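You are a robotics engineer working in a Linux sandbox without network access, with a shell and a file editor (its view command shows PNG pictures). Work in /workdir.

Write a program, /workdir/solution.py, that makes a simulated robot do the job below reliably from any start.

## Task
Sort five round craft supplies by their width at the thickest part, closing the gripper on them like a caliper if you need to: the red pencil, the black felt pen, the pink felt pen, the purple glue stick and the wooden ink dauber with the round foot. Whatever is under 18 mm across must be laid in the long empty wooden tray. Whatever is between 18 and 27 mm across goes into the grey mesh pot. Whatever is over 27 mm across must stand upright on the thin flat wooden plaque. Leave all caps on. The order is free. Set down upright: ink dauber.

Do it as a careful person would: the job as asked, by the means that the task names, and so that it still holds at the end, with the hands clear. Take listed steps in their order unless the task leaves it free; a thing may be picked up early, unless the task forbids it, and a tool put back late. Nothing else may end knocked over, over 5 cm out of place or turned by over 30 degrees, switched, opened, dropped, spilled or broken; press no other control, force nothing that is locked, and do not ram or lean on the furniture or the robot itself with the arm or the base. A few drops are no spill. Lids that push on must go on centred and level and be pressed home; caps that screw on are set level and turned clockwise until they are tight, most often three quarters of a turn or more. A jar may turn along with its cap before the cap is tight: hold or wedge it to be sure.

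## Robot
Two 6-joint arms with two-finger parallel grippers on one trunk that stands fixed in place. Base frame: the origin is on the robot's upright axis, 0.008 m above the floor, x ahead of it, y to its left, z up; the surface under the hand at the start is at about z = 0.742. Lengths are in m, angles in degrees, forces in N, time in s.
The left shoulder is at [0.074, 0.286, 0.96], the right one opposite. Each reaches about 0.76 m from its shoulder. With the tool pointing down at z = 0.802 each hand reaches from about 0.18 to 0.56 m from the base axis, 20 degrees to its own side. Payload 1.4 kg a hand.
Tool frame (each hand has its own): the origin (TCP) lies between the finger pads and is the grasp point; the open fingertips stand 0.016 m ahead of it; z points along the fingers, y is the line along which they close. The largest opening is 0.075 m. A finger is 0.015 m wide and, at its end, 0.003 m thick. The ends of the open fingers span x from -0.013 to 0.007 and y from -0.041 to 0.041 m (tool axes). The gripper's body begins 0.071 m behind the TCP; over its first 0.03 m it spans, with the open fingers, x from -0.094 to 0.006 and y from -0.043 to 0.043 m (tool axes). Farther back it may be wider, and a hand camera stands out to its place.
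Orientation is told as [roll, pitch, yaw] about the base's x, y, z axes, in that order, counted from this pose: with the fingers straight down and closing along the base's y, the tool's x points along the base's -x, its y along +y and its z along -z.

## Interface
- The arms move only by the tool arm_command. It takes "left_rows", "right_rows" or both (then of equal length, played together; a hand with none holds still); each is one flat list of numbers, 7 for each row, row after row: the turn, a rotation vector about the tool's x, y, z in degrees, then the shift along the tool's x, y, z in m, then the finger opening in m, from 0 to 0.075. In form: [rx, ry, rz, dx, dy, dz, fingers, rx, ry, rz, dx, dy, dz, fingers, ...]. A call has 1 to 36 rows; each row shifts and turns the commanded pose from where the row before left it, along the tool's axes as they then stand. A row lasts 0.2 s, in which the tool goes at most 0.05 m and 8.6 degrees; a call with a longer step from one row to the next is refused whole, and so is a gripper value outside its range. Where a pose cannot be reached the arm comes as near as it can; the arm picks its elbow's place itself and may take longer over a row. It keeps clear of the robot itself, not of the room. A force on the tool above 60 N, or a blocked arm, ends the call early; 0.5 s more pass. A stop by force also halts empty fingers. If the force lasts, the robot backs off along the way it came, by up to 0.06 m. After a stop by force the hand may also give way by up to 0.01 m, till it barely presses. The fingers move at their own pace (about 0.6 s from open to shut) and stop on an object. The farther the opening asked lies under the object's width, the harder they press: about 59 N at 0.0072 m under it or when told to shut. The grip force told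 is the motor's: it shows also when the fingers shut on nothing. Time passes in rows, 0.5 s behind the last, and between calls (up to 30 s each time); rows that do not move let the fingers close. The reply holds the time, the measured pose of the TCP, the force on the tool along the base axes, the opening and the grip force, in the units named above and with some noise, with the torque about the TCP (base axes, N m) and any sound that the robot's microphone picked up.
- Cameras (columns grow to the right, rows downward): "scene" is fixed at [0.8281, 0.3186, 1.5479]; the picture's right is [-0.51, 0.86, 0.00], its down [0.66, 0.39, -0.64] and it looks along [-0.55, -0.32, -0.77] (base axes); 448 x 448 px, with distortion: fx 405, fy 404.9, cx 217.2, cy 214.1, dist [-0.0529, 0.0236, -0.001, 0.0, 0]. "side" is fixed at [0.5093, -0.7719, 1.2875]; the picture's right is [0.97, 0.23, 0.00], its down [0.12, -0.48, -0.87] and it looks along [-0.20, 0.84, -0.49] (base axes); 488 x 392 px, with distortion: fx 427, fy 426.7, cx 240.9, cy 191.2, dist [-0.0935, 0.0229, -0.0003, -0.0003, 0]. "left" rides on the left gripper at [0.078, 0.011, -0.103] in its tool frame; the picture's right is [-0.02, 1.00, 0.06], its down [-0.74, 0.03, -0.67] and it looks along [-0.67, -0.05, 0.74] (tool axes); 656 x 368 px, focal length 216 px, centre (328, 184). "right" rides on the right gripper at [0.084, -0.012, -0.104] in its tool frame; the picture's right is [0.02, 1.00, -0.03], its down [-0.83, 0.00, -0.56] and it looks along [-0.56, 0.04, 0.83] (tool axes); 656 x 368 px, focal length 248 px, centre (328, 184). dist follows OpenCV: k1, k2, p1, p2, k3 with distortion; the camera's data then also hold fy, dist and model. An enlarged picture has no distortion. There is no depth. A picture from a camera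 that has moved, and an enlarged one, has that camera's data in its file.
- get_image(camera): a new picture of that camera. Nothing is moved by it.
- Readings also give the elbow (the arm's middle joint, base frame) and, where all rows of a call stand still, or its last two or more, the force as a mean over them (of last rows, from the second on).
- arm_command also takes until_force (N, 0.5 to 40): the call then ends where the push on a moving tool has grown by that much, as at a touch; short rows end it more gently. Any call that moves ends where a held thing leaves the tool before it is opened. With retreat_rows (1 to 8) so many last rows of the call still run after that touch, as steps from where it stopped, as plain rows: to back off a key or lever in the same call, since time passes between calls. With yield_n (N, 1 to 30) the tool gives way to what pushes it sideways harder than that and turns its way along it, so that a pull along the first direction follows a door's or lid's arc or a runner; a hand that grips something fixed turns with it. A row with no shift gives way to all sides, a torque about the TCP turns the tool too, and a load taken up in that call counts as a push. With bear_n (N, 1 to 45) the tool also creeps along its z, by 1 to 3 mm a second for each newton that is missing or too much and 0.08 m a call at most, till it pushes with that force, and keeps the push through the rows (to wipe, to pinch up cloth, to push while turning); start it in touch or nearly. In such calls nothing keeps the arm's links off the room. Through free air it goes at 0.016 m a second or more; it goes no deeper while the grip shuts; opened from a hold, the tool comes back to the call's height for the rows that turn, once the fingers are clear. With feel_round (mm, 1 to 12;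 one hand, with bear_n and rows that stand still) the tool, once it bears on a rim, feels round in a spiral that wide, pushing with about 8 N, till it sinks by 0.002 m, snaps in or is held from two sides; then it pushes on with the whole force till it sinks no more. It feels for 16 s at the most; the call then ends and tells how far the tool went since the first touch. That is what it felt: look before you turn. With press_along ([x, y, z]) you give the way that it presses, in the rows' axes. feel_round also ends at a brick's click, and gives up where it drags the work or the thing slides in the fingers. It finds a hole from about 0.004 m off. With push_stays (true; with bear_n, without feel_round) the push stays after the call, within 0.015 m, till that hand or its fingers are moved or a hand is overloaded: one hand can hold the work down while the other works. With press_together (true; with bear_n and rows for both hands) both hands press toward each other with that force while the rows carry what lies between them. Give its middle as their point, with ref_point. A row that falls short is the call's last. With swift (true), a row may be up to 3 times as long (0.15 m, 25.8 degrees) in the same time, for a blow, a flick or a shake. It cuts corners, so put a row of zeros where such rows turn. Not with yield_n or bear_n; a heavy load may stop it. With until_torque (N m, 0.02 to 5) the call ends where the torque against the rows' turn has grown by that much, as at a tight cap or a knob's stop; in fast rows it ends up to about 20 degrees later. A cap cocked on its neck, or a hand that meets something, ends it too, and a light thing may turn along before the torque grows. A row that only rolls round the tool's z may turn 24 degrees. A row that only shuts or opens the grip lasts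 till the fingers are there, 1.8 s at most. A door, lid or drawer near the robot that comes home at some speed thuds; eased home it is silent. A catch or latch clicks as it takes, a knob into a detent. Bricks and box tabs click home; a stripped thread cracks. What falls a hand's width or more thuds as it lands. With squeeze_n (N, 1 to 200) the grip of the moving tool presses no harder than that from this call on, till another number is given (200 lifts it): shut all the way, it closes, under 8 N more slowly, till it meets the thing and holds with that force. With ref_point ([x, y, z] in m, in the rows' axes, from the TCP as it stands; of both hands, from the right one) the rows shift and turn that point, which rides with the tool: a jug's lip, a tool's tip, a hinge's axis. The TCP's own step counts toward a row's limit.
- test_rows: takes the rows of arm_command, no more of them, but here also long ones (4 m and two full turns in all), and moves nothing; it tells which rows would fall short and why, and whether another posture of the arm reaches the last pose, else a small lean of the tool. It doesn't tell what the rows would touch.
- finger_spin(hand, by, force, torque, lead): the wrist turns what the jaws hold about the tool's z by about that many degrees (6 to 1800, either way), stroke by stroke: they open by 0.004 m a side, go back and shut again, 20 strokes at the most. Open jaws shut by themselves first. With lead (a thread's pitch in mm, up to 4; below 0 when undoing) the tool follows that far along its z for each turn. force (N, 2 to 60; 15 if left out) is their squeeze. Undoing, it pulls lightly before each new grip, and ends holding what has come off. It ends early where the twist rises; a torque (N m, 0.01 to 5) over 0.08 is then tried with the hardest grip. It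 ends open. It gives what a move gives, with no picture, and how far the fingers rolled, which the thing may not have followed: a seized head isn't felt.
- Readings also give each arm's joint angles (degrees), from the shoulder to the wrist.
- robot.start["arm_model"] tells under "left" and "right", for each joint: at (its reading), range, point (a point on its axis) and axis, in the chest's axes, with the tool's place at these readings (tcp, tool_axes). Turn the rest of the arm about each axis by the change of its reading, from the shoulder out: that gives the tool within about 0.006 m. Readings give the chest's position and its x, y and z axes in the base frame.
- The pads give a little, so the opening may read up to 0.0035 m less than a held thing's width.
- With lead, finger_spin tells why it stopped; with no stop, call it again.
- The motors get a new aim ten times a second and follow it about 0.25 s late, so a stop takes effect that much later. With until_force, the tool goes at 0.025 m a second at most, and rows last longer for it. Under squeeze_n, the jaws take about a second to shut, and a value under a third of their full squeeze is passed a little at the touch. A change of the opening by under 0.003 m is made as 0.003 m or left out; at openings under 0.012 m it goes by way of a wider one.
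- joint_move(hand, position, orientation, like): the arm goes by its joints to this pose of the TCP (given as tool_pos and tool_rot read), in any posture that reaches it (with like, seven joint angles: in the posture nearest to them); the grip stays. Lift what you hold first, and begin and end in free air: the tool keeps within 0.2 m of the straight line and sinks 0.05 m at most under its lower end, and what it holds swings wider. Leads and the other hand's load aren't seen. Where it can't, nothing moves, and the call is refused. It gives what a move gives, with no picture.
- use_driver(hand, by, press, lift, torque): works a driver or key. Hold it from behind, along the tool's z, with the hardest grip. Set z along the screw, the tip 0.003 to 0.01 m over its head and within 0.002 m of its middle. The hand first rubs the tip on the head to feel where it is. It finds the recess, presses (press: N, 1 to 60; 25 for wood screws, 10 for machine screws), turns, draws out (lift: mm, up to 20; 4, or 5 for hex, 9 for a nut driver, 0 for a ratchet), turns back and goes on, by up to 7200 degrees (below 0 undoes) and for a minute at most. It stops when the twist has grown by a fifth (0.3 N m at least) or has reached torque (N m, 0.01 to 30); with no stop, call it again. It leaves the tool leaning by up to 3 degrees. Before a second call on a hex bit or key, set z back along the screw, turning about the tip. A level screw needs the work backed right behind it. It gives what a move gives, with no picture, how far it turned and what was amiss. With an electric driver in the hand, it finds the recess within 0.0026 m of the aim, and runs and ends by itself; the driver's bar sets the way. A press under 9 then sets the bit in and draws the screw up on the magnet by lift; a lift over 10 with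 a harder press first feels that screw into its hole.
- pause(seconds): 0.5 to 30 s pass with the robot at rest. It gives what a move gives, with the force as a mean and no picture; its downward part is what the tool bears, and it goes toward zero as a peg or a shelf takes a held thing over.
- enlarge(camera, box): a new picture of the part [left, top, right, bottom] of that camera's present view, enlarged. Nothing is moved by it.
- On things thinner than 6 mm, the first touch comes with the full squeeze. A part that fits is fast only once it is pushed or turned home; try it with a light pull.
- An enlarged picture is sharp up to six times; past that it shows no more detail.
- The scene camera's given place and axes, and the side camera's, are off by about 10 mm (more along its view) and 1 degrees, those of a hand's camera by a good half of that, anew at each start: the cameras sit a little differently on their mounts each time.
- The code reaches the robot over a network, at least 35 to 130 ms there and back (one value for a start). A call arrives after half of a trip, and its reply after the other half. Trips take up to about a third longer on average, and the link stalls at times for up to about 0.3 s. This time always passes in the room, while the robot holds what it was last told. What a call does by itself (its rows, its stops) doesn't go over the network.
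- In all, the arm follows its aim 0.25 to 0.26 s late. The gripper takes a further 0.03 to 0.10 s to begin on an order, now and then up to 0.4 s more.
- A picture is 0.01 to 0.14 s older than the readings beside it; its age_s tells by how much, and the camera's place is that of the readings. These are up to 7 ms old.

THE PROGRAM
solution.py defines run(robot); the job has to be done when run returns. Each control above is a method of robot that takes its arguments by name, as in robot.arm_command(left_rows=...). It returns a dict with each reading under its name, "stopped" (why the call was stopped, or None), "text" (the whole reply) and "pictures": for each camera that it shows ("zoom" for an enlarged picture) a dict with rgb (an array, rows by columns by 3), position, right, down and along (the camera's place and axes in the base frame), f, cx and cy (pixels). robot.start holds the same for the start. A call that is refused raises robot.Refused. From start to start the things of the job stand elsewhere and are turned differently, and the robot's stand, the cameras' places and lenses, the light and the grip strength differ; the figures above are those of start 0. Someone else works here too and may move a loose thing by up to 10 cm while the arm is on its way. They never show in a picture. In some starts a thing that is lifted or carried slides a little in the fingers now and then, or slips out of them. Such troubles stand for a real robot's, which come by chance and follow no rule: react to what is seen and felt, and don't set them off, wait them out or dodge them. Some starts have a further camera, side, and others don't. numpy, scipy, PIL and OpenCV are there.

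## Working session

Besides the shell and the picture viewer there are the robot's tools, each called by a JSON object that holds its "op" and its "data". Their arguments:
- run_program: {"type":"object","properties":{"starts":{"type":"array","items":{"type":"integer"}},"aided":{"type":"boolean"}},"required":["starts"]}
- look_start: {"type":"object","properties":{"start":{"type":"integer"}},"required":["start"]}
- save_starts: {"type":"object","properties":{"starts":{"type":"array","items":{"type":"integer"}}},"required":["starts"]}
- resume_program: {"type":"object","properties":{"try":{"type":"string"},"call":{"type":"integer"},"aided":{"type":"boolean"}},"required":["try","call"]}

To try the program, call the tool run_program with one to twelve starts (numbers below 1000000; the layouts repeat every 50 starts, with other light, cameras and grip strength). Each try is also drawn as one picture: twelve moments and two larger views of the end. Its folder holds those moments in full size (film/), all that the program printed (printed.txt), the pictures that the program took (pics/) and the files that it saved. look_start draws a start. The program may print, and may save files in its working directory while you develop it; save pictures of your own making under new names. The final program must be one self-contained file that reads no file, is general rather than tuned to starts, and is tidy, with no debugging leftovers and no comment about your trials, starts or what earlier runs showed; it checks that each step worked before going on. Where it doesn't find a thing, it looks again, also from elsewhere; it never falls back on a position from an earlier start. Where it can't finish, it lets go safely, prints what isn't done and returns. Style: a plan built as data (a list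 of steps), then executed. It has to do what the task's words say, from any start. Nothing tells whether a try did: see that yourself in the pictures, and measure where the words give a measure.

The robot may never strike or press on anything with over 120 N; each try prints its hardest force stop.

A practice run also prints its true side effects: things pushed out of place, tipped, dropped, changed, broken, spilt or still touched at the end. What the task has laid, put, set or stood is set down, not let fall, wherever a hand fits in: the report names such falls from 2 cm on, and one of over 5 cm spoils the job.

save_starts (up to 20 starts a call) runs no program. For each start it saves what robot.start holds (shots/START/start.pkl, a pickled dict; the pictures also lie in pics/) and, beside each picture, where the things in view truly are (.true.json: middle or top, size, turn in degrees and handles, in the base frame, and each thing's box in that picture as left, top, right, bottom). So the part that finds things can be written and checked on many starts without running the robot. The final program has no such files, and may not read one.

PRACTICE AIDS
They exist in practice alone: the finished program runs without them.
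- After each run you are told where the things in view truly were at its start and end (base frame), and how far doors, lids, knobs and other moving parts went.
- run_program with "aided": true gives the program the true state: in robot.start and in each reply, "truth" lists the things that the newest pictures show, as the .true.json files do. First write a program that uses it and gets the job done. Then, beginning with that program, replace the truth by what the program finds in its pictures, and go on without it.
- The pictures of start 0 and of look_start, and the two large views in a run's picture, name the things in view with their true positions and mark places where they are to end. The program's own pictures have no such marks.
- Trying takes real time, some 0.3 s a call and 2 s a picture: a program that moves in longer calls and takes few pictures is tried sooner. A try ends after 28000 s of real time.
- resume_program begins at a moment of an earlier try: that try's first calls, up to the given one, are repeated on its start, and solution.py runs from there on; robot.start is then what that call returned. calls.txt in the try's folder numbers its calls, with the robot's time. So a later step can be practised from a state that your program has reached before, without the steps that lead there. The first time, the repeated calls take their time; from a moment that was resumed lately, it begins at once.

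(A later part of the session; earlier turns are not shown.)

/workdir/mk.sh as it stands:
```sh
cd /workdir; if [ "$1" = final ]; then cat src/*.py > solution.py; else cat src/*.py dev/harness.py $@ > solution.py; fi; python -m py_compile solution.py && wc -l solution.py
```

```bash
cd /workdir && cat src/f_world.py
```

```text
# --------------------------------------------------------------------------- what is known of the table

class Thing:
    """A thing and where it is believed to be: over the table's top, or in the tool frame of its carrier."""
    LIKELY, SURE, CERTAIN = 0.65, 1.25, 2.0     # degrees of trust

    def __init__(self, name, world):
        self.name, self.kind, self.world = name, KINDS[name], world
        self.unknowns = world.belief.add(np.r_[np.zeros(6), self.kind.spread])
        self.skin = skin(name)
        self.anchor = None      # the pose from which its unknowns count
        self.carrier = self.hold = None
        self.home = None        # where it was last seen beyond doubt
        self.trust = 0.0        # grows with each picture that shows it where it is believed to be
        self.end_votes = 0.0    # for its ends being the way round that they are believed to be
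        self.in_pot = False

    def frame(self, x=None):
        return self.carrier.tool(x) @ self.hold if self.carrier else Pose(UP * self.world.table(x), np.eye(3))

    def shape(self, x=None):
        x = self.world.belief.x if x is None else x
        shape = Shape(self.kind.parts, self.anchor)
        shape = shape.varied(x[self.unknowns], self.anchor.apply(UP * self.kind.length / 2))
        return Shape(shape.parts, self.frame(x) @ shape.pose, shape.stretch)

    def put(self, pose, sigmas, carrier=None):
        self.carrier, self.in_pot = carrier, False
        if carrier:
            x, _, z = pose.R[:, 2] @ carrier.tool().R
            self.hold = Pose(np.zeros(3), turn([0, np.arctan2(x, z), 0]))
        self.anchor = self.frame().inverse() @ pose
        self.world.belief.loosen(self.unknowns[:6], sigmas, keep=0.0)

    def in_hand(self):
        return self.carrier.tool().inverse() @ self.pose

    def take(self, arm):
        """From now on it goes with the arm, centred and lined up between the fingers."""
        hold = arm.tool().inverse() @ self.pose
        axes = turn(np.cross(hold.R[:, 2], unit(hold.R[:, 2] * [1, 0, 1]))) @ hold.R
        self.put(arm.tool() @ Pose(hold.p * [1, 0, 1], axes), sigmas_of((1, 0.7, 1), 1.5), arm)

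    def weigh(self, evidence):
        """Adds what a picture tells; one that clearly speaks against the believed place ends being sure."""
        before = max(self.trust, 0.0) if evidence > -0.3 else min(self.trust, self.SURE + 0.25)
        self.trust = min(self.CERTAIN, before + evidence)
        if self.sure and self.anchor:
            self.home = self.middle

    def stow(self):
        self.anchor = self.carrier = None
        self.in_pot = True

    def loosen(self, sigmas):
        self.world.belief.loosen(self.unknowns[:6], sigmas)

    def turn_end_for_end(self):
        heights = np.vstack(self.kind.parts)[:, 2] * self.stretch[2]
        self.anchor = self.anchor @ Pose(UP * (heights.min() + heights.max()), FINGERS_DOWN)
        self.end_votes = -self.end_votes

    @property
    def sure(self):
        return self.trust > self.SURE

    @property
    def half_size(self):
        return self.skin.max(axis=0)[:2]

    @property
    def stretch(self):
        return np.exp(self.world.belief.x[self.unknowns[[6, 6, 7]]])

    @property
    def width(self):
        return self.kind.width * self.stretch[0]

    @property
    def length(self):
        return self.kind.length * self.stretch[2]

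    @property
    def pose(self):
        return self.shape().pose

    @property
    def middle(self):
        return self.pose.apply(UP * self.length / 2)


class World:
    """Turns pictures into knowledge of the things, the arms and the cameras."""
    SPOTS = np.mgrid[0.15:0.74:0.004, -0.54:0.54:0.004, 0:1].reshape(3, -1).T
    WORK_SPACE = block((170, 680), (-460, 420), (750, 820))
    AT_REST = sigmas_of((60, 60, 0.3), (0.2, 0.2, 20))
    SETTLING = sigmas_of((5, 5, 0.5), (0.5, 0.5, 4))
    SWAY = sigmas_of(0.5, (1, 0.1, 0.1))
    SLIDE = sigmas_of((2, 1, 6), (2, 0.7, 0.7))

    def __init__(self, robot):
        self.robot, self.belief = robot, Belief()
        self.height, self.edge_bias = self.belief.add([0.012]), self.belief.add([0.0])
        self.arms = {hand: Arm(robot, hand, self.belief) for hand in HANDS}
        self.fixed = {camera: self.belief.add(sigmas_of(15, 1.3))
                      for camera in robot.start["pictures"] if camera not in HANDS}
        self.things = {name: Thing(name, self) for name in KINDS}
        self.whites = {}

    def table(self, x=None):
        return 0.75 + (self.belief.x if x is None else x)[self.height[0]]

    def known(self):
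        return [thing for thing in self.things.values() if thing.anchor]

    def carried(self):
        return [thing for thing in self.things.values() if thing.carrier]

    def surface(self, point):
        """The spot under a point that a thing would rest on."""
        floors = [FLOOR_HEIGHT[base.name] for base in self.known()
                  if base.name in FLOOR_HEIGHT and all(np.abs(base.pose.inverse().apply(point)[:2]) < base.half_size)]
        return np.r_[point[:2], self.table() + max(floors, default=0.0)]

    def lay(self, thing, pose, sigmas):
        """Takes a thing to have come to rest from about this pose."""
        posture = posture_of(pose)
        spot = self.surface(pose.apply(UP * thing.length / 2))
        yaw = yaw_of(pose.R[:, 0 if posture == STANDING else 2])
        thing.put(resting_pose(thing.kind, posture, spot, yaw, thing.stretch), sigmas)

    def look(self, camera):
        """Takes a picture, of a fixed camera only the part that shows the work, and learns from it."""
        if camera in self.arms:
            return self.digest(camera, self.robot.get_image(camera=camera)["pictures"][camera])
        whole = View(self.robot.start["pictures"][camera], self.table())
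        corners = np.clip(whole.project(self.WORK_SPACE)[0], 0, whole.size - 1)
        box = [int(edge) for edge in (*corners.min(axis=0), *corners.max(axis=0))]
        return self.digest(camera, self.robot.enlarge(camera=camera, box=box)["pictures"]["zoom"])

    def digest(self, camera, picture):
        view, arm = View(picture, self.table(), self.whites.get(camera)), self.arms.get(camera)
        self.whites[camera] = view.white
        if arm:
            arm.note(view.told @ arm.mount.inverse())
            view.eye, view.unknowns = arm.camera, np.r_[arm.unknowns, arm.mount_error]
            self.match_fingers(view, arm)
        else:
            view.eye, view.unknowns = lambda x: view.told.nudged(x[self.fixed[camera]]), self.fixed[camera]
        view.pose = view.eye(self.belief.x)
        if self.doubt(view)[3:].max() > 1.2 * DEG:
            self.align(view, arm)
        view.noise, view.robot = EDGE_NOISE, self.robot_mask(view, arm)
        for thing in self.by_weight(view):
            thing.weigh(self.track(view, thing))
        for thing in self.things.values():
            if not (thing.sure or thing.carrier):
                self.search(view, thing)
        self.look_into_pot(view)
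        return view

    def by_weight(self, view):
        """The known things; first those that are well trusted and show large."""
        def weight(thing):
            return thing.trust * np.sqrt(np.sum(view.lookup(view.robot, view.outline(thing.shape()).pixels, 1) == 0))

        return sorted(self.known(), key=weight, reverse=True)

    def align(self, view, arm):
        """Finds roughly how a doubtful camera is turned, trying several things as the first clue."""
        view.noise, view.robot = 8 * EDGE_NOISE, self.robot_mask(view, arm)
        belief, things, outcomes = self.belief, self.by_weight(view), []
        before = belief.x, belief.P
        for first in range(3):
            belief.x, belief.P = map(np.copy, before)
            view.pose = view.eye(belief.x)
            evidence = sum(self.track(view, thing) for thing in things[first:] + things[:first])
            outcomes.append((evidence, belief.x, belief.P, view.pose))
        _, belief.x, belief.P, view.pose = max(outcomes, key=lambda outcome: outcome[0])

    def look_into_pot(self, view):
        """The mesh breaks up the outline of what is in the pot, so that is told by its colour alone."""
        pot = self.things[POT]
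        for thing in map(self.things.get, SUPPLIES):
            if pot.trust < pot.LIKELY or destination(thing.width) != POT or not (thing.in_pot or thing.trust <= 0):
                continue
            area = np.zeros_like(view.robot)
            view.paint(area, pot.shape(), 1)
            values = view.masks[thing.kind.colour][area > view.robot]
            pixel = (view.project(pot.middle)[1] / view.f) ** 2
            if values.sum() * pixel > 0.25 * thing.width**2 and not thing.carrier:
                thing.stow()
                thing.weigh(0.6)
            elif len(values) * pixel > pot.width * pot.length:
                thing.weigh(-0.4)

    def doubt(self, view):
        return np.sqrt(np.diag(self.belief.covariance(lambda x: view.pose.twist_to(view.eye(x)), view.unknowns)))

    def match_fingers(self, view, arm):
        """Learns from the outline of the fingers how the camera sits on its hand."""
        group = arm.mount_error
        doubt = np.sqrt(self.belief.P[group, group][:3].max())
        if doubt < 0.002:
            return
        fingers = Shape(finger_parts(arm.gap, FINGER_OUTLINE), Pose(np.zeros(3), np.eye(3)))
        view.pose = arm.mount.nudged(self.belief.x[group])
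        finder = Finder(view, view.masks["black"], np.zeros(view.rgb.shape[:2], np.uint8))
        shifts = np.mgrid[-8:9, -8:9, -8:9].reshape(3, -1).T * doubt / 3
        shifted = fingers.shifted(shifts[finder.scores(fingers, shifts, 0.001).argmax()])
        match = finder.fit(shifted, np.eye(8, 6) * sigmas_of(3, 0.7))
        if match.quality > 0.4:
            self.learn(view, match.edges, lambda x: fingers, lambda x: arm.mount.nudged(x[group]), group)

    def robot_mask(self, view, owner):
        mask, origin = np.zeros(view.rgb.shape[:2], np.uint8), Pose(np.zeros(3), np.eye(3))
        view.paint(mask, Shape([SHOULDER_BAR], origin), 1)
        for arm in self.arms.values():
            view.paint(mask, Shape(finger_parts(arm.gap) + [HAND_BODY], arm.tool()), 1, 2)
            links = arm.linkage.links(arm.read)
            view.paint(mask, Shape(links[:2] if arm is owner else links, origin), 1)
            if arm is not owner:
                view.paint(mask, Shape([arm.camera_body], arm.tool()), 1)
        return mask

    def finder(self, view, thing, searching=False):
        """A finder that leaves out the robot and the things that may be in front."""
        def distance(of):
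            return np.linalg.norm((of.middle - view.pose.p)[:2])

        hidden = view.robot.copy()
        for other in self.known():
            if other is thing or other.trust <= 0:
                continue
            if thing.carrier:
                hides = other.kind.colour in thing.kind.colour or np.linalg.norm(other.middle - thing.middle) < 0.03
            elif other.name in FLAT:
                hides = thing.name in FLAT
            elif searching or other.carrier or other.name == POT and distance(other) < distance(thing) + 0.04:
                hides = True
            else:
                hides = other.middle[2] > thing.middle[2] + 0.02 or distance(other) < distance(thing)
            if hides:
                view.paint(hidden, other.shape(), 1, 1)
            elif other.name == TRAY and not thing.carrier and STANDING not in thing.kind.postures:
                view.paint(hidden, Shape(TRAY_WALLS, other.pose), 1)
        if thing.carrier:
            view.paint(hidden, Shape([np.vstack(finger_parts(thing.carrier.gap))], thing.carrier.tool()), 1)
        return Finder(view, view.masks[thing.kind.colour], hidden)

    def track(self, view, thing):
        """Looks for a thing where it should be, and tells how much speaks for its resting there."""
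        thing.loosen(self.SWAY if thing.carrier else 0.005 * self.AT_REST)
        finder, shape = self.finder(view, thing), thing.shape()
        outline = view.outline(shape, spacing=7)
        if len(finder.visible(outline)) <= (0.15 if thing.carrier else 0.25) * len(outline):
            return 0.0
        middle = Pose(shape.pose.inverse().apply(shape.middle), np.eye(3))

        def seen_from_here(x):
            pose = view.pose @ view.eye(x).inverse() @ thing.shape(x).pose @ middle
            return np.r_[(shape.pose @ middle).twist_to(pose), x[thing.unknowns[6:]]]

        spread = self.belief.covariance(seen_from_here, self.group(view, thing))
        spread += np.diag(np.r_[sigmas_of(3, 4) if thing.carrier else sigmas_of(0.7, 0.5), 0.015, 0.005] ** 2)
        across = np.linalg.svd([shape.middle - view.pose.p])[2][1:]
        reach = 0.004 + 3 * np.sqrt(np.linalg.eigvalsh(across @ spread[:3, :3] @ across.T)[-1])
        grid = np.mgrid[-1:1:25j, -1:1:25j].reshape(2, -1).T
        shifts = reach * grid @ across
        best = np.argmax(finder.scores(shape, shifts, 0.001 + reach / 20) - 0.1 * np.sum(grid**2, axis=1))
        match = self.match(finder, thing, shape.shifted(shifts[best]), 1.5 * np.linalg.cholesky(spread))
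        if match.quality > 0.5 and not self.accept(view, thing, match):
            match.quality = 0.45
        return 0.0 if thing.carrier else match.evidence

    def search(self, view, thing):
        """Looks all over the table for a thing, or for a better match than the present one."""
        finder, kind = self.finder(view, thing, searching=True), thing.kind
        freedom = np.diag(np.r_[self.doubt(view) / 2 + sigmas_of((4, 4, 3), (2, 2, 5)), kind.spread])
        matches = [self.match(finder, thing, shape, freedom) for posture in kind.postures
                   for shape in finder.sweep(kind, posture, self.SPOTS + UP * self.table(), thing.stretch)]
        for match in matches:
            far = thing.home is not None and np.linalg.norm((match.shape.middle - thing.home)[:2]) > 0.13
            match.quality -= 0.12 * (posture_of(match.shape.pose) != kind.postures[0]) + 0.12 * far
        best = max((match for match in matches if match.shown > 0.55), key=lambda match: match.evidence, default=None)
        if best and best.evidence > max(0.0, thing.trust) + 0.15:
            self.lay(thing, best.shape.pose, self.AT_REST)
            thing.trust, thing.end_votes = best.evidence, 0.0
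            self.accept(view, thing, best)

    def match(self, finder, thing, shape, freedom):
        """Fits a thing's outline, guarding against one that has slid along it or sits on a lookalike."""
        match = finder.fit(shape, freedom)
        if thing.kind.mark and posture_of(shape.pose) == LYING and not thing.carrier:
            slid = max((match.shape.shifted(match.shape.pose.R[:, 2] * by) for by in (-0.02, -0.01, 0.01, 0.02)),
                       key=lambda other: finder.fill(other).prod())
            if np.all(finder.fill(slid) > 1.03 * finder.fill(match.shape)):
                match = finder.fit(slid, freedom)
        if thing.kind.halo and not thing.carrier:
            others = [other.shape() for other in self.known() if other is not thing]
            match.quality -= 1.5 * finder.spill(match.shape, thing.kind.halo, others)
        return match

    def group(self, view, thing):
        """The unknowns that bear on where a thing shows in a view."""
        support = thing.carrier.unknowns if thing.carrier else self.height
        return np.unique(np.r_[view.unknowns, thing.unknowns, support])

    def accept(self, view, thing, match):
        """Learns from a match; one that the thing's known place cannot explain means that it has moved."""
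        changes = [self.SLIDE] if thing.carrier else [self.AT_REST / 3, sigmas_of(8, 8)]
        for sigmas in [np.zeros(6)] + (changes if match.evidence > 0.45 else []):
            thing.loosen(sigmas)
            if self.learn(view, match.edges, thing.shape, view.eye, self.group(view, thing)):
                break
        else:
            return False
        view.pose = view.eye(self.belief.x)
        if thing.kind.mark and posture_of(thing.pose) == LYING and not thing.carrier:
            vote = self.finder(view, thing).mark_shown(match.shape, thing.kind.mark)
            thing.end_votes = min(thing.end_votes, 2.5) + vote * EDGE_NOISE / view.noise
            if thing.end_votes < 0:
                thing.turn_end_for_end()
        return True

    def learn(self, view, edges, shape_at, eye, group):
        """Feeds edges to the filter; shape_at and eye give the shape and the camera's pose from the unknowns."""
        edges = edges[::len(edges) // 60 + 1]
        depth = view.project(shape_at(self.belief.x).place(edges.points), eye(self.belief.x))[1]
        noise = np.hypot(view.noise, 0.0003 * view.f / depth) * np.sqrt(max(1, len(edges) / 12))

        def misses(x):
            pixels = view.project(shape_at(x).place(edges.points), eye(x))[0]
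            return (np.sum((pixels - edges.pixels) * edges.normals, axis=1) + 100 * x[self.edge_bias]) / noise

        self.belief.loosen(self.edge_bias, [0.005], keep=0.0)
        return self.belief.update(misses, np.r_[group, self.edge_bias], gate=45)
```

```bash
cd /workdir && cat src/g_plan.py src/h_job.py
```

```text
# --------------------------------------------------------------------------- choosing grasps and releases

@dataclass
class Move:
    arm: Arm
    tool: callable          # gives the pose from what is known at the moment
    opening: float
    dip: float              # from how high up it must come down in line
    cost: float


class Room:
    """Tells how much room a hand, and what it holds, has among the other things."""
    PLENTY = 0.03
    BAR_EDGE = block((105, 125, 145, 165), range(-450, 451, 6), (795, 815, 838))

    def __init__(self, world, leave_out=None):
        self.table = world.table()
        self.points = np.vstack([np.zeros((0, 3))] + [thing.shape().place(thing.skin) for thing in world.known()
                                                      if thing is not leave_out])
        self.hulls = {}

    def pieces(self, arm, opening):
        if (arm, opening) not in self.hulls:
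            parts = finger_parts(opening) + [HAND_BODY, WRIST, arm.camera_body]
            self.hulls[arm, opening] = [(part, np.unique(ConvexHull(part).equations.round(6), axis=0))
                                        for part in parts]
        return self.hulls[arm, opening]

    def for_hand(self, arm, tool, opening):
        near = self.points[(self.points[:, 2] > tool.p[2] - 0.07) & (np.sum((self.points - tool.p)**2, axis=1) < 0.06)]
        near, room = tool.inverse().apply(near), self.PLENTY
        for part, faces in self.pieces(arm, opening):
            close = near[np.all((near > part.min(axis=0) - room) & (near < part.max(axis=0) + room), axis=1)]
            room = (close @ faces[:, :3].T + faces[:, 3]).max(axis=1).min(initial=room)
            room = min(room, tool.apply(part[part[:, 2] < -0.02])[:, 2].min(initial=np.inf) - self.table)
        return room

    def for_thing(self, thing, pose):
        x, y, z = pose.inverse().apply(np.vstack([self.points, self.BAR_EDGE])).T
        beyond = np.maximum(np.hypot(x, y) - thing.width / 2, np.abs(z - thing.length / 2) - thing.length / 2)
        return beyond.min(initial=self.PLENTY)

    @staticmethod
    def shift_off_bar(thing, pose):
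        """The shift that takes a thing out from under the robot's shoulder bar."""
        return np.array([max(0.0, BAR_LIMIT[0] - pose.apply(thing.skin)[:, 0].min()), 0, 0])

    @staticmethod
    def cost(room, least, enough):
        return np.inf if room < least else (max(0.0, enough - room) / 0.006) ** 2


class Planner:
    """Finds how to take one thing so that it can also be set down."""
    YAWS = np.radians([0, -20, 20, -40, 40, -60, 60, -80, 80, -100, 100])
    LANES = {side * lane: cost for side in (-1, 1)
             for lane, cost in ((0.034, 0), (0, 1.2), (0.043, 2), (0.026, 2.5), (0.009, 2.5), (0.017, 3))}

    def __init__(self, world, thing, failures):
        self.world, self.thing, self.room = world, thing, Room(world, thing)
        self.failures = failures    # arms and poses that did not work out
        self.stands = STANDING in thing.kind.postures

    def grasp_pose(self, yaw, tilt, station):
        """The pads on the thing's axis at station; yaw counts from a lying thing's own direction."""
        pose = self.thing.pose
        point, overlap = pose.apply(UP * station), 0.01
        if posture_of(pose) == LYING:
            yaw += yaw_of(pose.R[:, 2])
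            free = point[2] - self.world.surface(point)[2] - 0.0064 * abs(np.sin(tilt))
            overlap = np.clip(free / np.cos(tilt), 0.001, overlap)
        axes = tool_axes(yaw, tilt)
        return Pose(point - axes[:, 2] * (TIP - overlap), axes)

    def release_pose(self, hold, base, offset, yaw, rise):
        """The thing with its axis risen by rise, its lowest point at offset from the base."""
        hold, base = hold(), base()
        tilt = wrapped(rise - np.arctan2(-hold.R[2, 2], -hold.R[0, 2]))
        tool = Pose(np.zeros(3), tool_axes(yaw + yaw_of(base.R[:, 0]), tilt))
        points = (tool @ hold).apply(self.thing.skin * self.thing.stretch)
        return tool.shifted(base.apply(offset) - np.r_[points.mean(axis=0)[:2], points[:, 2].min()])

    def grasps(self, arm):
        """Groups of grasps; those of one group leave the thing in the hand in the same way."""
        thing, middle = self.thing, self.thing.length / 2
        yaw_groups, stations = [(0,), (np.pi,)], [(thing.length - 0.01, 0)]
        if not self.stands:
            tilts, stations = (0, -10, 10, -20, 20, 30), [(middle, 0), (middle - 0.018, 2), (middle + 0.018, 2)]
        elif posture_of(thing.pose) == STANDING:
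            tilts, yaw_groups = (10, 0, 20, 30, -10, 40, 50, 60), [arm.linkage.heading(thing.middle) + self.YAWS]
        else:
            tilts = (0, -10, 10, -18, 20, -25, 30, 40, 48)
            stations += [(0.016, 3)] if destination(thing.width) == POT else []
        for yaws, tilt, (station, off_centre) in product(yaw_groups, tilts, stations):
            cost = off_centre + ((tilt - tilts[0]) / (40 if self.stands else 12)) ** 2
            poses = [partial(self.grasp_pose, yaw, tilt * DEG, station) for yaw in yaws]
            yield [Move(arm, pose, thing.width + spare, 0.03, cost + tight)
                   for pose in poses for spare, tight in ((0.02, 0), (0.01, 1))]

    def releases(self, arm, hold, target):
        """Ways to set the thing down on the target, which is a thing, or None for the bare table."""
        def move(base, offset, yaw, rise, dip, cost):
            pose = partial(self.release_pose, hold, base, np.array(offset), yaw, rise * DEG)
            return Move(arm, pose, self.thing.width + 0.008, dip, cost)

        def level(point):
            return Pose(point, turn(UP * arm.linkage.heading(point)))

        leans = ((90, 0), (82, 3), (98, 3), (76, 7), (104, 7))
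        if target is None:
            rises = leans[:3] + ((0, 6), (180, 6)) if self.stands else ((0, 0), (180, 0))
            return [move(partial(level, spot), (0, 0, 0), 0, rise, 0.02, cost + 20 * np.hypot(spot[0] - 0.4, spot[1]))
                    for spot, (rise, cost) in product(self.free_spots(), rises)]
        floor = FLOOR_HEIGHT[target.name]
        if target.name == TRAY:
            return [move(lambda: target.pose, (0, lane, floor), yaw, rise, 0.015, cost)
                    for (lane, cost), yaw, rise in product(self.LANES.items(), (0, np.pi), (0, 180))]
        if target.name == PLAQUE:
            return [move(lambda: level(target.pose.p), (0, 0, floor), yaw, rise, 0.015, cost)
                    for (rise, cost), yaw in product(leans, self.YAWS)]
        upended = 180 * (hold().inverse().p[2] < self.thing.length / 2)
        return [move(lambda: level(target.pose.p), turn(UP * yaw) @ (ahead, 0, floor + drop), yaw, 90 + lean + upended,
                     target.length - drop + 0.01, 0.2 * abs(lean) + 250 * drop + 50 * abs(ahead))
                for lean, yaw, ahead, drop in product((0, -10, 10, -20, 20, -28, 28), self.YAWS[:9], (0, -0.01, 0.01),
                                                      (0, 0.005, 0.01, 0.016, 0.03)) if abs(lean) < 15 or not ahead]

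    def free_spots(self):
        """Spots on the bare table, between the things on it."""
        places = [thing.middle for thing in self.world.known() if not thing.carrier]
        spots = [self.world.surface((one + other + third) / 3) for one, other, third in combinations(places, 3)]
        return [spot for spot in spots if spot[2] <= self.world.table()]

    def cheapest(self, moves, hold=None, limit=np.inf):
        """The best of the moves once reach and room are counted in, if it costs less than limit."""
        best = None
        for move in sorted(moves, key=lambda one: one.cost):
            if move.cost >= limit:
                break
            tool = move.tool()
            slack = min(move.arm.slack(tool), move.arm.slack(tool.shifted(UP * move.dip)))
            if slack < (2.2 if self.thing.carrier else 5) * DEG:
                continue
            sideways = tool.R[:, 1] @ unit(tool.p - move.arm.linkage.foot)
            move.cost += 3 * ramp(slack, 15 * DEG, 3 * DEG) ** 2 + 0.3 * sideways**2
            move.cost += sum(4 for arm, pose in self.failures
                             if arm is move.arm and np.linalg.norm(pose.twist_to(tool) / sigmas_of(30, 18)) < 1)
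            if move.cost < limit and hold:
                move.cost += Room.cost(self.room.for_thing(self.thing, tool @ hold()), 0, 0.013)
                move.cost += 100 * Room.shift_off_bar(self.thing, tool @ hold())[0]
            if move.cost < limit:
                move.cost += Room.cost(self.room.for_hand(move.arm, tool, move.opening), -0.004, 0.016)
            if move.cost < limit:
                best, limit = move, move.cost
        return best

    def best_release(self, arm, hold, target, limit=np.inf):
        return self.cheapest(self.releases(arm, hold, target), hold, limit)

    def best_grasp(self, target):
        grasps = [self.cheapest(alike) for arm in self.world.arms.values() for alike in self.grasps(arm)]
        best, limit = None, 30.0
        for grasp in sorted(filter(None, grasps), key=lambda one: one.cost):
            hold = grasp.tool().inverse() @ self.thing.pose
            release = self.best_release(grasp.arm, lambda: hold, target, limit - grasp.cost)
            if release:
                grasp.cost += release.cost
                best, limit = grasp, grasp.cost
        return best


# --------------------------------------------------------------------------- the steps

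@dataclass(frozen=True)
class Step:
    action: str             # the name of a method of Job
    supplies: tuple = ()


STEPS_FOR_A_SUPPLY = ("pick", "measure", "lift", "place", "check")
AFTER_FAILURE = {"let_go": [Step("put_back")], "put_back": []}


class Job:
    """Builds plans and carries out their steps."""
    PARKED = (0.25, 0.48, 0.97, 20, 0)
    LOOKOUTS = ((0.3, 0.2, 0.95, -15, -8), (0.33, 0.05, 0.95, 40, 0), (0.42, 0.33, 0.96, -85, 0),
                (0.46, 0.12, 0.97, -20, 10))
    SQUEEZE = 25
    APPROACHES = 4
    ROUNDS = 5

    def __init__(self, robot):
        self.world = World(robot)
        self.things, self.arms = self.world.things, self.world.arms
        self.parked = set()
        self.attempt, self.failures = [], []
        self.taken_at = None

    # ---- planning

    def target(self, thing):
        return self.things[destination(thing.width)]

    def in_place(self, thing):
        target = self.target(thing)
        if thing.carrier or not (thing.sure and target.sure):
            return False
        if thing.in_pot or target.name == POT:
            return thing.in_pot
        ends = target.pose.inverse().apply(thing.pose.apply(np.outer([0, thing.length], UP)))
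        margins = target.half_size - np.abs(ends[:, :2])
        if target.name == TRAY:
            return margins.min() > 0 and np.ptp(ends[:, 1]) < 0.03
        return thing.pose.R[2, 2] > 0.97 and margins[0].min() > 0.4 * thing.width

    def unsorted(self):
        return [name for name in SUPPLIES if not self.in_place(self.things[name])]

    def planner(self, thing):
        return Planner(self.world, thing, self.failures)

    def plan(self):
        """The steps for all that is not in its place yet, the easiest thing first."""
        def effort(name):
            thing = self.things[name]
            target = self.target(thing)
            grasp = thing.anchor and thing.sure and target.sure and self.planner(thing).best_grasp(target)
            return grasp.cost if grasp else np.inf

        order = sorted(self.unsorted(), key=effort)
        return [Step(action, (name,)) for name in order for action in STEPS_FOR_A_SUPPLY] + [Step("survey")]

    def execute(self, plan):
        """Runs the steps; when one fails, the hands let go and the other steps for that supply are left out."""
        failed = set()
        for step in plan:
            if not failed.isdisjoint(step.supplies):
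                continue
            try:
                getattr(self, step.action)(*map(self.things.get, step.supplies))
            except (Trouble, self.world.robot.Refused, np.linalg.LinAlgError) as trouble:
                print(step.action, *step.supplies, "given up:", trouble)
                failed.update(step.supplies)
                self.attempt, self.failures = [], self.failures + self.attempt
                self.execute(AFTER_FAILURE.get(step.action, [Step("let_go")]))

    # ---- getting about

    def travel(self, arm, goal):
        """Goes up, across and down, as low as the things on the way allow."""
        def room_at(pose):
            for_hand = room.for_hand(arm, pose, max(arm.opening, arm.gap))
            return min(for_hand, room.for_thing(load, pose @ load.in_hand())) if load else for_hand

        for other in self.arms.values():
            if other is not arm:
                self.park(other)
        self.parked.discard(arm)
        load = next((thing for thing in self.world.carried() if thing.carrier is arm), None)
        start, room = arm.tool(), Room(self.world, load)
        height = max(start.p[2], goal.p[2], 0 if load else room.table + 0.15)
        while True:
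            ends = [pose.shifted(UP * (height - pose.p[2])) for pose in (start, goal)]
            way = arm.path(*ends, 0.015)
            places = np.array([pose.p for pose in way])
            needed = np.min([room_at(end) + 0.25 * np.linalg.norm(places - end.p, axis=1) for end in ends], axis=0)
            if height > room.table + 0.24 or np.all(np.clip(needed - 0.005, 0.002, 0.022) < list(map(room_at, way))):
                break
            height += 0.015
        arm.move(*ends, goal)

    def park(self, arm):
        if arm not in self.parked:
            tool = arm.tool()
            arm.move(tool.shifted(UP * max(0, self.world.table() + 0.19 - tool.p[2])), arm.station(*self.PARKED))
            self.parked.add(arm)

    def look_around(self, wanted, least=0):
        """Looks from more and more places until the wanted things are well seen."""
        outlooks = [(self.arms[hand], lookout) for lookout in self.LOOKOUTS for hand in HANDS]
        for count, (arm, lookout) in enumerate(outlooks):
            if count >= least and all(thing.sure for thing in wanted):
                break
            if count == 0:
                self.clear_hands()
                for camera in self.world.fixed:
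                    self.world.look(camera)
            arm.opening = min(arm.opening, 0.03)
            self.travel(arm, arm.station(*lookout))
            self.world.look(arm.hand)
        missing = [thing.name for thing in wanted if not thing.sure]
        if missing:
            raise Trouble("not found: " + ", ".join(missing))

    def approach(self, move, thing, watched):
        """Comes down on a pose, looking on the way; false if what it depends on has moved or gone."""
        def room_at(pose):
            return Room(self.world, thing).for_hand(arm, pose, move.opening)

        arm, planned = move.arm, move.tool()
        needed, aside, headroom = room_at(planned), np.zeros(3), 0.07
        if thing.carrier:
            aside, headroom = Room.shift_off_bar(thing, planned @ thing.in_hand()), 0.022
        above = planned.shifted(aside + UP * (move.dip + headroom))
        stops = [(UP * move.dip, 1), (0, 1), (0, 3)]
        if aside.any():
            stops.insert(0, (aside + UP * move.dip, 1))
        self.attempt = [(arm, planned)]
        self.travel(arm, above)
        for offset, tries in stops:
            self.world.look(arm.hand)
            if (watched and (watched.in_pot or not watched.sure)
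                    or np.linalg.norm(planned.twist_to(move.tool()) / sigmas_of(15, 12)) > 1
                    or room_at(move.tool()) < min(needed, 0.01) - 0.006):
                arm.move(above, step=0.012)
                return False
            arm.ease_to(move.tool().shifted(offset), tries)
        return True

    def set_down(self, thing, target):
        """Sets a held thing on the target, or on the bare table if that is None."""
        for _ in range(self.APPROACHES):
            self.look_around([target] if target else [])
            release = self.planner(thing).best_release(thing.carrier, thing.in_hand, target)
            if not release:
                raise Trouble("this grip cannot set it down there")
            if self.approach(release, thing, target):
                return self.release(thing, release.opening, into_pot=target is self.things[POT])
        raise Trouble("its place does not stay where it was seen")

    def release(self, thing, opening, into_pot=False):
        arm = thing.carrier
        if into_pot:
            thing.stow()
        else:
            self.world.lay(thing, thing.pose, self.world.SETTLING)
        thing.trust = min(thing.trust, Thing.LIKELY)
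        arm.set_fingers(max(opening, arm.gap + 0.008))
        arm.move(arm.tool().shifted(UP * 0.08), step=0.012)

    # ---- the actions that steps name

    def survey(self):
        """Makes sure anew of where everything is."""
        for thing in self.things.values():
            thing.trust = min(thing.trust, Thing.LIKELY)
        self.look_around(self.things.values(), least=2)

    def pick(self, thing):
        """Grips a thing so that it can go to its place, or else to a handier spot on the table."""
        for _ in range(self.APPROACHES):
            self.look_around([thing, self.target(thing)])
            if thing.in_pot or self.in_place(thing):
                raise Trouble("it has got to its place meanwhile")
            planner = self.planner(thing)
            grasp = planner.best_grasp(self.target(thing)) or planner.best_grasp(None)
            if not grasp:
                raise Trouble("no hand can take it where it is")
            grasp.arm.opening = grasp.opening
            if self.approach(grasp, thing, thing):
                thing.take(grasp.arm)
                self.taken_at = grasp.arm.tool()
                return grasp.arm.set_fingers(0, squeeze_n=self.SQUEEZE)
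        raise Trouble("it does not stay where it was seen")

    def measure(self, thing):
        """Reads the fingers like a caliper, and joins that with the width that the pictures gave."""
        kind, gap, size = thing.kind, thing.carrier.gap, thing.unknowns[6:7]
        if abs(gap - kind.grip * thing.width) > 0.0045:
            raise Trouble("the fingers did not close on it")
        self.world.belief.update(lambda x: (kind.grip * kind.width * np.exp(x[size]) - gap) / 0.001, size)
        print(f"{thing.name}: {thing.width * 1000:.1f} mm across, goes to the {destination(thing.width)}")

    def lift(self, thing):
        """Raises a thing a little, and puts it down again if it starts to slide out of the fingers."""
        arm = thing.carrier
        start, gap, aside = arm.tool(), arm.gap, Room.shift_off_bar(thing, thing.pose)
        arm.move(*map(start.shifted, (UP * 0.018, aside + UP * 0.018, aside + UP * 0.03)), step=0.01)
        self.world.look(arm.hand)
        if arm.gap < gap - 0.0015:
            arm.move(start.shifted(aside + UP * 0.01), step=0.005)
            self.release(thing, thing.width + 0.012)
            raise Trouble("it is not held well")

    def place(self, thing):
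        self.set_down(thing, self.target(thing))

    def check(self, thing):
        for arm in set(self.arms.values()) - self.parked:
            self.world.look(arm.hand)
        self.look_around([thing, self.target(thing)])
        if not self.in_place(thing):
            raise Trouble("it is not seen in its place")

    def let_go(self):
        """Sets what is still held on the bare table, and takes note of what has been lost."""
        for thing in self.world.carried():
            thing.carrier.rest()
            if thing.carrier.shut_on_nothing:
                thing.trust = 0.0
                self.release(thing, 0.03)
            elif thing.shape().place(thing.skin)[:, 2].min() < self.world.table() + 0.008:
                self.release(thing, thing.width + 0.012)
            else:
                self.set_down(thing, None)

    def put_back(self):
        """Returns what is still held to where it was taken."""
        for thing in self.world.carried():
            self.travel(thing.carrier, self.taken_at)
            self.release(thing, thing.width + 0.012)

    def clear_hands(self):
        for arm in self.arms.values():
            self.park(arm)


def run(robot):
    job = Job(robot)
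    plan = [Step("survey")]
    for _ in range(Job.ROUNDS + 1):
        job.execute(plan)
        if not job.unsorted():
            break
        plan = job.plan()
    job.execute([Step("let_go"), Step("clear_hands")])
    left_over = job.unsorted()
    print("Not done: " + ", ".join(left_over) if left_over else "All five supplies are sorted.")
```

```bash
cd /workdir && sh mk.sh && awk 'length>120' src/*.py | wc -l
```

```text
1612 solution.py
0
```

{"op": "run_program", "data": {"starts": [18024,1000,8008,23013,24029,25031]}}

```text
start 18024: the program ran to its end; ended at 253 s after 134 calls; force stops 0; side effects: none; picture: runs/023_start18024/film.png
truly, at the start (base frame, m): black felt pen middle [0.291, 0.271, 0.754], turned -96.0 degrees; pencil tray top [0.306, 0.09, 0.751], turned 158.0 degrees; pink felt pen middle [0.25, -0.016, 0.754], turned -96.0 degrees; red pencil middle [0.273, -0.094, 0.751], turned -159.0 degrees; ink dauber middle [0.301, -0.242, 0.78], turned -94.0 degrees; plaque 2 face top [0.542, -0.14, 0.752], turned 85.0 degrees; glue stick middle [0.386, -0.131, 0.789], turned -78.0 degrees; pen pot top [0.527, -0.034, 0.752], turned 2.0 degrees; black felt pen cap middle [0.241, 0.277, 0.754], turned -96.0 degrees; glue stick cap middle [0.386, -0.131, 0.827], turned -78.0 degrees; pencil tray middle [0.306, 0.09, 0.754], turned 158.0 degrees; bone folder middle [0.542, 0.075, 0.751], turned -17.0 degrees; lilac blossom paper middle [0.659, 0.371, 0.749], its own corners [[0.703, 0.442, 0.748], [0.687, 0.293, 0.748], [0.686, 0.293, 0.748], [0.703, 0.442, 0.748]], 51% lying open; pink felt pen cap middle [0.199, -0.011, 0.754], turned -96.0 degrees; red paper vase middle [0.656, 0.529, 0.768], turned -117.0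 degrees; pen pot middle [0.527, -0.034, 0.796], turned 2.0 degrees
truly, at the end (base frame, m): black felt pen middle [0.319, 0.122, 0.757], turned -112.0 degrees; pencil tray top [0.305, 0.09, 0.751], turned 158.0 degrees; pink felt pen middle [0.308, 0.087, 0.757], turned -112.0 degrees; red pencil middle [0.292, 0.057, 0.754], turned 158.0 degrees; ink dauber middle [0.543, -0.14, 0.784], turned -89.0 degrees; plaque 2 face top [0.542, -0.14, 0.752], turned 85.0 degrees; glue stick middle [0.527, -0.035, 0.792], turned -55.0 degrees; pen pot top [0.527, -0.034, 0.752], turned 2.0 degrees; crumpled pink paper ball middle [0.425, -0.307, 0.762], turned -113.0 degrees; crumpled green paper ball middle [0.517, 0.66, 0.761], turned -49.0 degrees; rubber stamp middle [0.538, -0.327, 0.785], turned -119.0 degrees; black felt pen cap middle [0.272, 0.141, 0.757], turned -112.0 degrees; pink felt pen cap middle [0.261, 0.106, 0.757], turned -112.0 degrees; cotton swab middle [0.65, 0.527, 0.786], turned -59.0 degrees; cotton swab middle [0.649, 0.531, 0.783], turned -84.0 degrees; cotton swab middle [0.651, 0.53, 0.783], turned -128.0 degrees
truly, parts that move: sharpener crank turns from 0 (shut) to 360 (open) degrees: 0 at the start, 0 to 0 on the way, 0 at the end; ink pad lid turns from 0 (shut) to 120 (open) degrees: -0 at the start, -0 to -0 on the way, -0 at the end

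start 1000: the program ran to its end; ended at 240 s after 124 calls; force stops 0; side effects: none; picture: runs/023_start1000/film.png
truly, at the start (base frame, m): black felt pen middle [0.345, 0.256, 0.748], turned -94.0 degrees; pencil tray top [0.398, 0.118, 0.744], turned -29.0 degrees; pink felt pen middle [0.313, -0.032, 0.748], turned -94.0 degrees; red pencil middle [0.352, -0.243, 0.745], turned -62.0 degrees; ink dauber middle [0.432, -0.226, 0.774], turned 50.0 degrees; plaque 2 face top [0.526, -0.219, 0.745], turned -55.0 degrees; glue stick middle [0.479, -0.121, 0.781], turned -104.0 degrees; pen pot top [0.59, -0.033, 0.745], turned -2.0 degrees; black felt pen cap middle [0.294, 0.26, 0.748], turned -94.0 degrees; glue stick cap middle [0.479, -0.121, 0.817], turned -104.0 degrees; pink felt pen cap middle [0.262, -0.028, 0.748], turned -94.0 degrees; pencil tray middle [0.398, 0.118, 0.747], turned -29.0 degrees; wooden plaque middle [0.526, -0.219, 0.743], turned -55.0 degrees; crumpled pink paper ball middle [0.524, -0.358, 0.755], turned -125.0 degrees; pen pot middle [0.59, -0.033, 0.787], turned -2.0 degrees
truly, at the end (base frame, m): black felt pen middle [0.382, 0.087, 0.751], turned -118.0 degrees; pencil tray top [0.398, 0.118, 0.744], turned -29.0 degrees; pink felt pen middle [0.416, 0.146, 0.751], turned -119.0 degrees; red pencil middle [0.395, 0.12, 0.748], turned -28.0 degrees; ink dauber middle [0.526, -0.217, 0.778], turned 49.0 degrees; plaque 2 face top [0.526, -0.219, 0.745], turned -55.0 degrees; glue stick middle [0.599, -0.028, 0.784], turned -101.0 degrees; pen pot top [0.59, -0.033, 0.745], turned -2.0 degrees; crumpled pink paper ball middle [0.524, -0.358, 0.755], turned -125.0 degrees; pink felt pen cap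 middle [0.372, 0.17, 0.751], turned -119.0 degrees; black felt pen cap middle [0.338, 0.111, 0.751], turned -118.0 degrees; wooden plaque middle [0.526, -0.219, 0.743], turned -55.0 degrees; crumpled green paper ball middle [0.553, 0.713, 0.754], turned -142.0 degrees; pencil tray middle [0.398, 0.118, 0.747], turned -29.0 degrees
truly, parts that move: ink pad lid turns from 0 (shut) to 120 (open) degrees: -0 at the start, -0 to -0 on the way, -0 at the end

start 8008: the program ran to its end; ended at 242 s after 126 calls; force stops 0; side effects: none; picture: runs/023_start8008/film.png
truly, at the start (base frame, m): black felt pen middle [0.294, 0.198, 0.755], turned -94.0 degrees; pencil tray top [0.36, 0.063, 0.752], turned 167.0 degrees; pink felt pen middle [0.263, -0.09, 0.755], turned -94.0 degrees; red pencil middle [0.322, -0.186, 0.752], turned 26.0 degrees; ink dauber middle [0.409, -0.195, 0.781], turned -167.0 degrees; plaque 2 face top [0.508, -0.293, 0.753], turned -51.0 degrees; glue stick middle [0.382, -0.292, 0.786], turned -100.0 degrees; pen pot top [0.513, -0.143, 0.753], turned 68.0 degrees; glue stick cap middle [0.382, -0.292, 0.82], turned -100.0 degrees; crumpled pink paper ball middle [0.458, -0.378, 0.762], turned -140.0 degrees; wooden plaque middle [0.508, -0.293, 0.751], turned -51.0 degrees; pen pot middle [0.513, -0.143, 0.801], turned 68.0 degrees; black felt pen cap middle [0.244, 0.202, 0.755], turned -94.0 degrees; rubber stamp middle [0.646, -0.335, 0.786], turned -44.0 degrees; pencil tray middle [0.36, 0.063, 0.755], turned 167.0 degrees; lilac blossom paper middle [0.657, 0.313, 0.75], its own corners [[0.699, 0.385, 0.749], [0.688, 0.235, 0.749], [0.688, 0.235, 0.749], [0.699, 0.385, 0.749]], 51% lying open
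truly, at the end (base frame, m): black felt pen middle [0.353, 0.029, 0.758], turned -103.0 degrees; pencil tray top [0.36, 0.063, 0.752], turned 167.0 degrees; pink felt pen middle [0.37, 0.095, 0.758], turned -104.0 degrees; red pencil middle [0.359, 0.063, 0.755], turned -13.0 degrees; ink dauber middle [0.508, -0.293, 0.785], turned 178.0 degrees; plaque 2 face top [0.508, -0.293, 0.753], turned -51.0 degrees; glue stick middle [0.511, -0.144, 0.79], turned -42.0 degrees; pen pot top [0.511, -0.143, 0.753], turned 67.0 degrees; crumpled pink paper ball middle [0.458, -0.378, 0.762], turned -140.0 degrees; wooden plaque middle [0.508, -0.293, 0.751], turned -51.0 degrees; crumpled green paper ball middle [0.558, 0.633, 0.761], turned -94.0 degrees; pink felt pen cap middle [0.321, 0.106, 0.758], turned -104.0 degrees; glue stick cap middle [0.511, -0.144, 0.825], turned -42.0 degrees
truly, parts that move: ink pad lid turns from 0 (shut) to 120 (open) degrees: -0 at the start, -0 to -0 on the way, -0 at the end; sharpener crank turns from 0 (shut) to 360 (open) degrees: 0 at the start, 0 to 0 on the way, 0 at the end

start 23013: the program ran to its end; ended at 275 s after 134 calls; force stops 0; side effects: none; picture: runs/023_start23013/film.png
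truly, at the start (base frame, m): black felt pen middle [0.248, 0.272, 0.762], turned -90.0 degrees; pencil tray top [0.284, 0.169, 0.759], turned -11.0 degrees; pink felt pen middle [0.238, -0.018, 0.762], turned -90.0 degrees; red pencil middle [0.253, -0.146, 0.76], turned 117.0 degrees; ink dauber middle [0.389, -0.103, 0.788], turned 147.0 degrees; plaque 2 face top [0.499, -0.218, 0.76], turned -94.0 degrees; glue stick middle [0.383, -0.304, 0.793], turned -106.0 degrees; pen pot top [0.496, -0.008, 0.76], turned -100.0 degrees; glue stick cap middle [0.383, -0.304, 0.828], turned -106.0 degrees; crumpled pink paper ball middle [0.468, -0.339, 0.77], turned -137.0 degrees; wooden plaque middle [0.499, -0.218, 0.758], turned -94.0 degrees; pencil tray middle [0.284, 0.169, 0.762], turned -11.0 degrees; rubber stamp middle [0.58, -0.221, 0.793], turned -99.0 degrees; bone folder middle [0.548, 0.177, 0.759], turned 32.0 degrees; black felt pen cap middle [0.197, 0.272, 0.762], turned -90.0 degrees; lilac blossom paper middle [0.602, 0.412, 0.758], its own corners [[0.638, 0.487, 0.756], [0.638, 0.337, 0.756], [0.638, 0.337, 0.756], [0.638, 0.487, 0.756]], 51% lying open
truly, at the end (base frame, m): black felt pen middle [0.283, 0.162, 0.765], turned -102.0 degrees; pencil tray top [0.282, 0.162, 0.759], turned -12.0 degrees; pink felt pen middle [0.277, 0.13, 0.765], turned -103.0 degrees; red pencil middle [0.286, 0.198, 0.763], turned 168.0 degrees; ink dauber middle [0.498, -0.218, 0.792], turned 127.0 degrees; plaque 2 face top [0.499, -0.218, 0.76], turned -94.0 degrees; glue stick middle [0.502, -0.004, 0.797], turned -72.0 degrees; pen pot top [0.497, -0.007, 0.76], turned -100.0 degrees; crumpled pink paper ball middle [0.468, -0.339, 0.77], turned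 -137.0 degrees; black felt pen cap middle [0.234, 0.173, 0.765], turned -102.0 degrees; crumpled green paper ball middle [0.478, 0.695, 0.768], turned -71.0 degrees; pencil tray middle [0.282, 0.162, 0.762], turned -12.0 degrees; pink felt pen cap middle [0.227, 0.142, 0.765], turned -103.0 degrees; lilac blossom paper middle [0.602, 0.412, 0.758], its own corners [[0.638, 0.487, 0.756], [0.638, 0.337, 0.756], [0.638, 0.337, 0.756], [0.638, 0.487, 0.756]], 51% lying open; wooden plaque middle [0.499, -0.218, 0.758], turned -94.0 degrees; red paper vase middle [0.623, 0.529, 0.777], turned -41.0 degrees
truly, parts that move: ink pad lid turns from 0 (shut) to 120 (open) degrees: -0 at the start, -0 to -0 on the way, -0 at the end; sharpener crank turns from 0 (shut) to 360 (open) degrees: 0 at the start, 0 to 0 on the way, 0 at the end

start 24029: the program ran to its end; ended at 270 s after 133 calls; force stops 0; side effects: none; picture: runs/023_start24029/film.png
truly, at the start (base frame, m): black felt pen middle [0.272, 0.26, 0.766], turned -90.0 degrees; pencil tray top [0.313, 0.095, 0.762], turned -19.0 degrees; pink felt pen middle [0.265, -0.03, 0.766], turned -90.0 degrees; red pencil middle [0.33, -0.181, 0.763], turned -20.0 degrees; ink dauber middle [0.418, -0.294, 0.792], turned 84.0 degrees; plaque 2 face top [0.474, -0.238, 0.763], turned 89.0 degrees; glue stick middle [0.439, -0.128, 0.801], turned -90.0 degrees; pen pot top [0.523, -0.081, 0.764], turned -135.0 degrees; wooden plaque middle [0.474, -0.238, 0.762], turned 89.0 degrees; crumpled pink paper ball middle [0.518, -0.332, 0.774], turned -143.0 degrees; glue stick cap middle [0.439, -0.128, 0.839], turned -90.0 degrees; black felt pen cap middle [0.222, 0.259, 0.766],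 turned -90.0 degrees; rubber stamp middle [0.57, -0.199, 0.797], turned -87.0 degrees; pencil tray middle [0.313, 0.095, 0.766], turned -19.0 degrees; pen pot middle [0.523, -0.081, 0.81], turned -135.0 degrees; lilac blossom paper middle [0.625, 0.403, 0.761], its own corners [[0.661, 0.478, 0.76], [0.662, 0.328, 0.76], [0.662, 0.328, 0.76], [0.661, 0.478, 0.76]], 51% lying open
truly, at the end (base frame, m): black felt pen middle [0.323, 0.129, 0.769], turned -109.0 degrees; pencil tray top [0.313, 0.095, 0.762], turned -19.0 degrees; pink felt pen middle [0.315, 0.094, 0.769], turned -109.0 degrees; red pencil middle [0.299, 0.061, 0.766], turned -19.0 degrees; ink dauber middle [0.474, -0.238, 0.796], turned 92.0 degrees; plaque 2 face top [0.474, -0.238, 0.763], turned 89.0 degrees; glue stick middle [0.524, -0.079, 0.805], turned -89.0 degrees; pen pot top [0.523, -0.081, 0.764], turned -135.0 degrees; crumpled pink paper ball middle [0.518, -0.332, 0.774], turned -143.0 degrees; wooden plaque middle [0.474, -0.238, 0.762], turned 89.0 degrees; black felt pen cap middle [0.275, 0.145, 0.769], turned -109.0 degrees; pink felt pen cap middle [0.267, 0.111, 0.769], turned -109.0 degrees; cotton swab middle [0.647, 0.513, 0.798], turned -110.0 degrees; lilac blossom paper middle [0.625, 0.403, 0.761], its own corners [[0.661, 0.478, 0.76], [0.662, 0.328, 0.76], [0.662, 0.328, 0.76], [0.661, 0.478, 0.76]], 51% lying open; cotton swab middle [0.65, 0.512, 0.798], turned 8.0 degrees; cotton swab middle [0.652, 0.519, 0.798], turned 3.0 degrees
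truly, parts that move: ink pad lid turns from 0 (shut) to 120 (open) degrees: -0 at the start, -0 to -0 on the way, -0 at the end; sharpener crank turns from 0 (shut) to 360 (open) degrees: 0 at the start, 0 to 0 on the way, 0 at the end

start 25031: the program ran to its end; ended at 243 s after 130 calls; force stops 0; side effects: none; picture: runs/023_start25031/film.png
truly, at the start (base frame, m): black felt pen middle [0.265, 0.247, 0.746], turned -96.0 degrees; pencil tray top [0.326, 0.09, 0.743], turned 6.0 degrees; pink felt pen middle [0.226, -0.041, 0.746], turned -96.0 degrees; red pencil middle [0.326, -0.09, 0.744], turned -96.0 degrees; ink dauber middle [0.375, -0.13, 0.773], turned 159.0 degrees; plaque 2 face top [0.451, -0.281, 0.744], turned -141.0 degrees; glue stick middle [0.311, -0.262, 0.779], turned -106.0 degrees; pen pot top [0.47, -0.162, 0.744], turned -13.0 degrees; glue stick cap middle [0.311, -0.262, 0.815], turned -106.0 degrees; black felt pen cap middle [0.214, 0.252, 0.746], turned -96.0 degrees; pen pot middle [0.47, -0.162, 0.791], turned -13.0 degrees; pink felt pen cap middle [0.175, -0.036, 0.746], turned -96.0 degrees; wooden plaque middle [0.451, -0.281, 0.742], turned -141.0 degrees; pencil tray middle [0.326, 0.09, 0.746], turned 6.0 degrees; ink pad lid middle [0.57, -0.175, 0.755], turned to -0.0 degrees (shut 0.0, open 120.0); bone folder middle [0.508, 0.02, 0.743], turned 18.0 degrees
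truly, at the end (base frame, m): black felt pen middle [0.325, 0.126, 0.749], turned -85.0 degrees; pencil tray top [0.326, 0.09, 0.743], turned 6.0 degrees; pink felt pen middle [0.329, 0.09, 0.749], turned -84.0 degrees; red pencil middle [0.328, 0.057, 0.747], turned 6.0 degrees; ink dauber middle [0.451, -0.282, 0.777], turned 93.0 degrees; plaque 2 face top [0.451, -0.281, 0.744], turned -141.0 degrees; glue stick middle [0.469, -0.162, 0.783], turned -96.0 degrees; pen pot top [0.47, -0.162, 0.744], turned -13.0 degrees; crumpled pink paper ball middle [0.499, -0.396, 0.753], turned -111.0 degrees; wooden plaque middle [0.451, -0.281, 0.742], turned -141.0 degrees; glue stick cap middle [0.469, -0.162, 0.819], turned -96.0 degrees; rubber stamp middle [0.574, -0.307, 0.777], turned -77.0 degrees; black felt pen cap middle [0.274, 0.121, 0.749], turned -85.0 degrees; pen pot middle [0.47, -0.162, 0.791], turned -13.0 degrees; shavings tray middle [0.612, -0.406, 0.765], turned -96.0 degrees
truly, parts that move: ink pad lid turns from 0 (shut) to 120 (open) degrees: -0 at the start, -0 to -0 on the way, -0 at the end; sharpener crank turns from 0 (shut) to 360 (open) degrees: 0 at the start, 0 to 0 on the way, 0 at the end
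```

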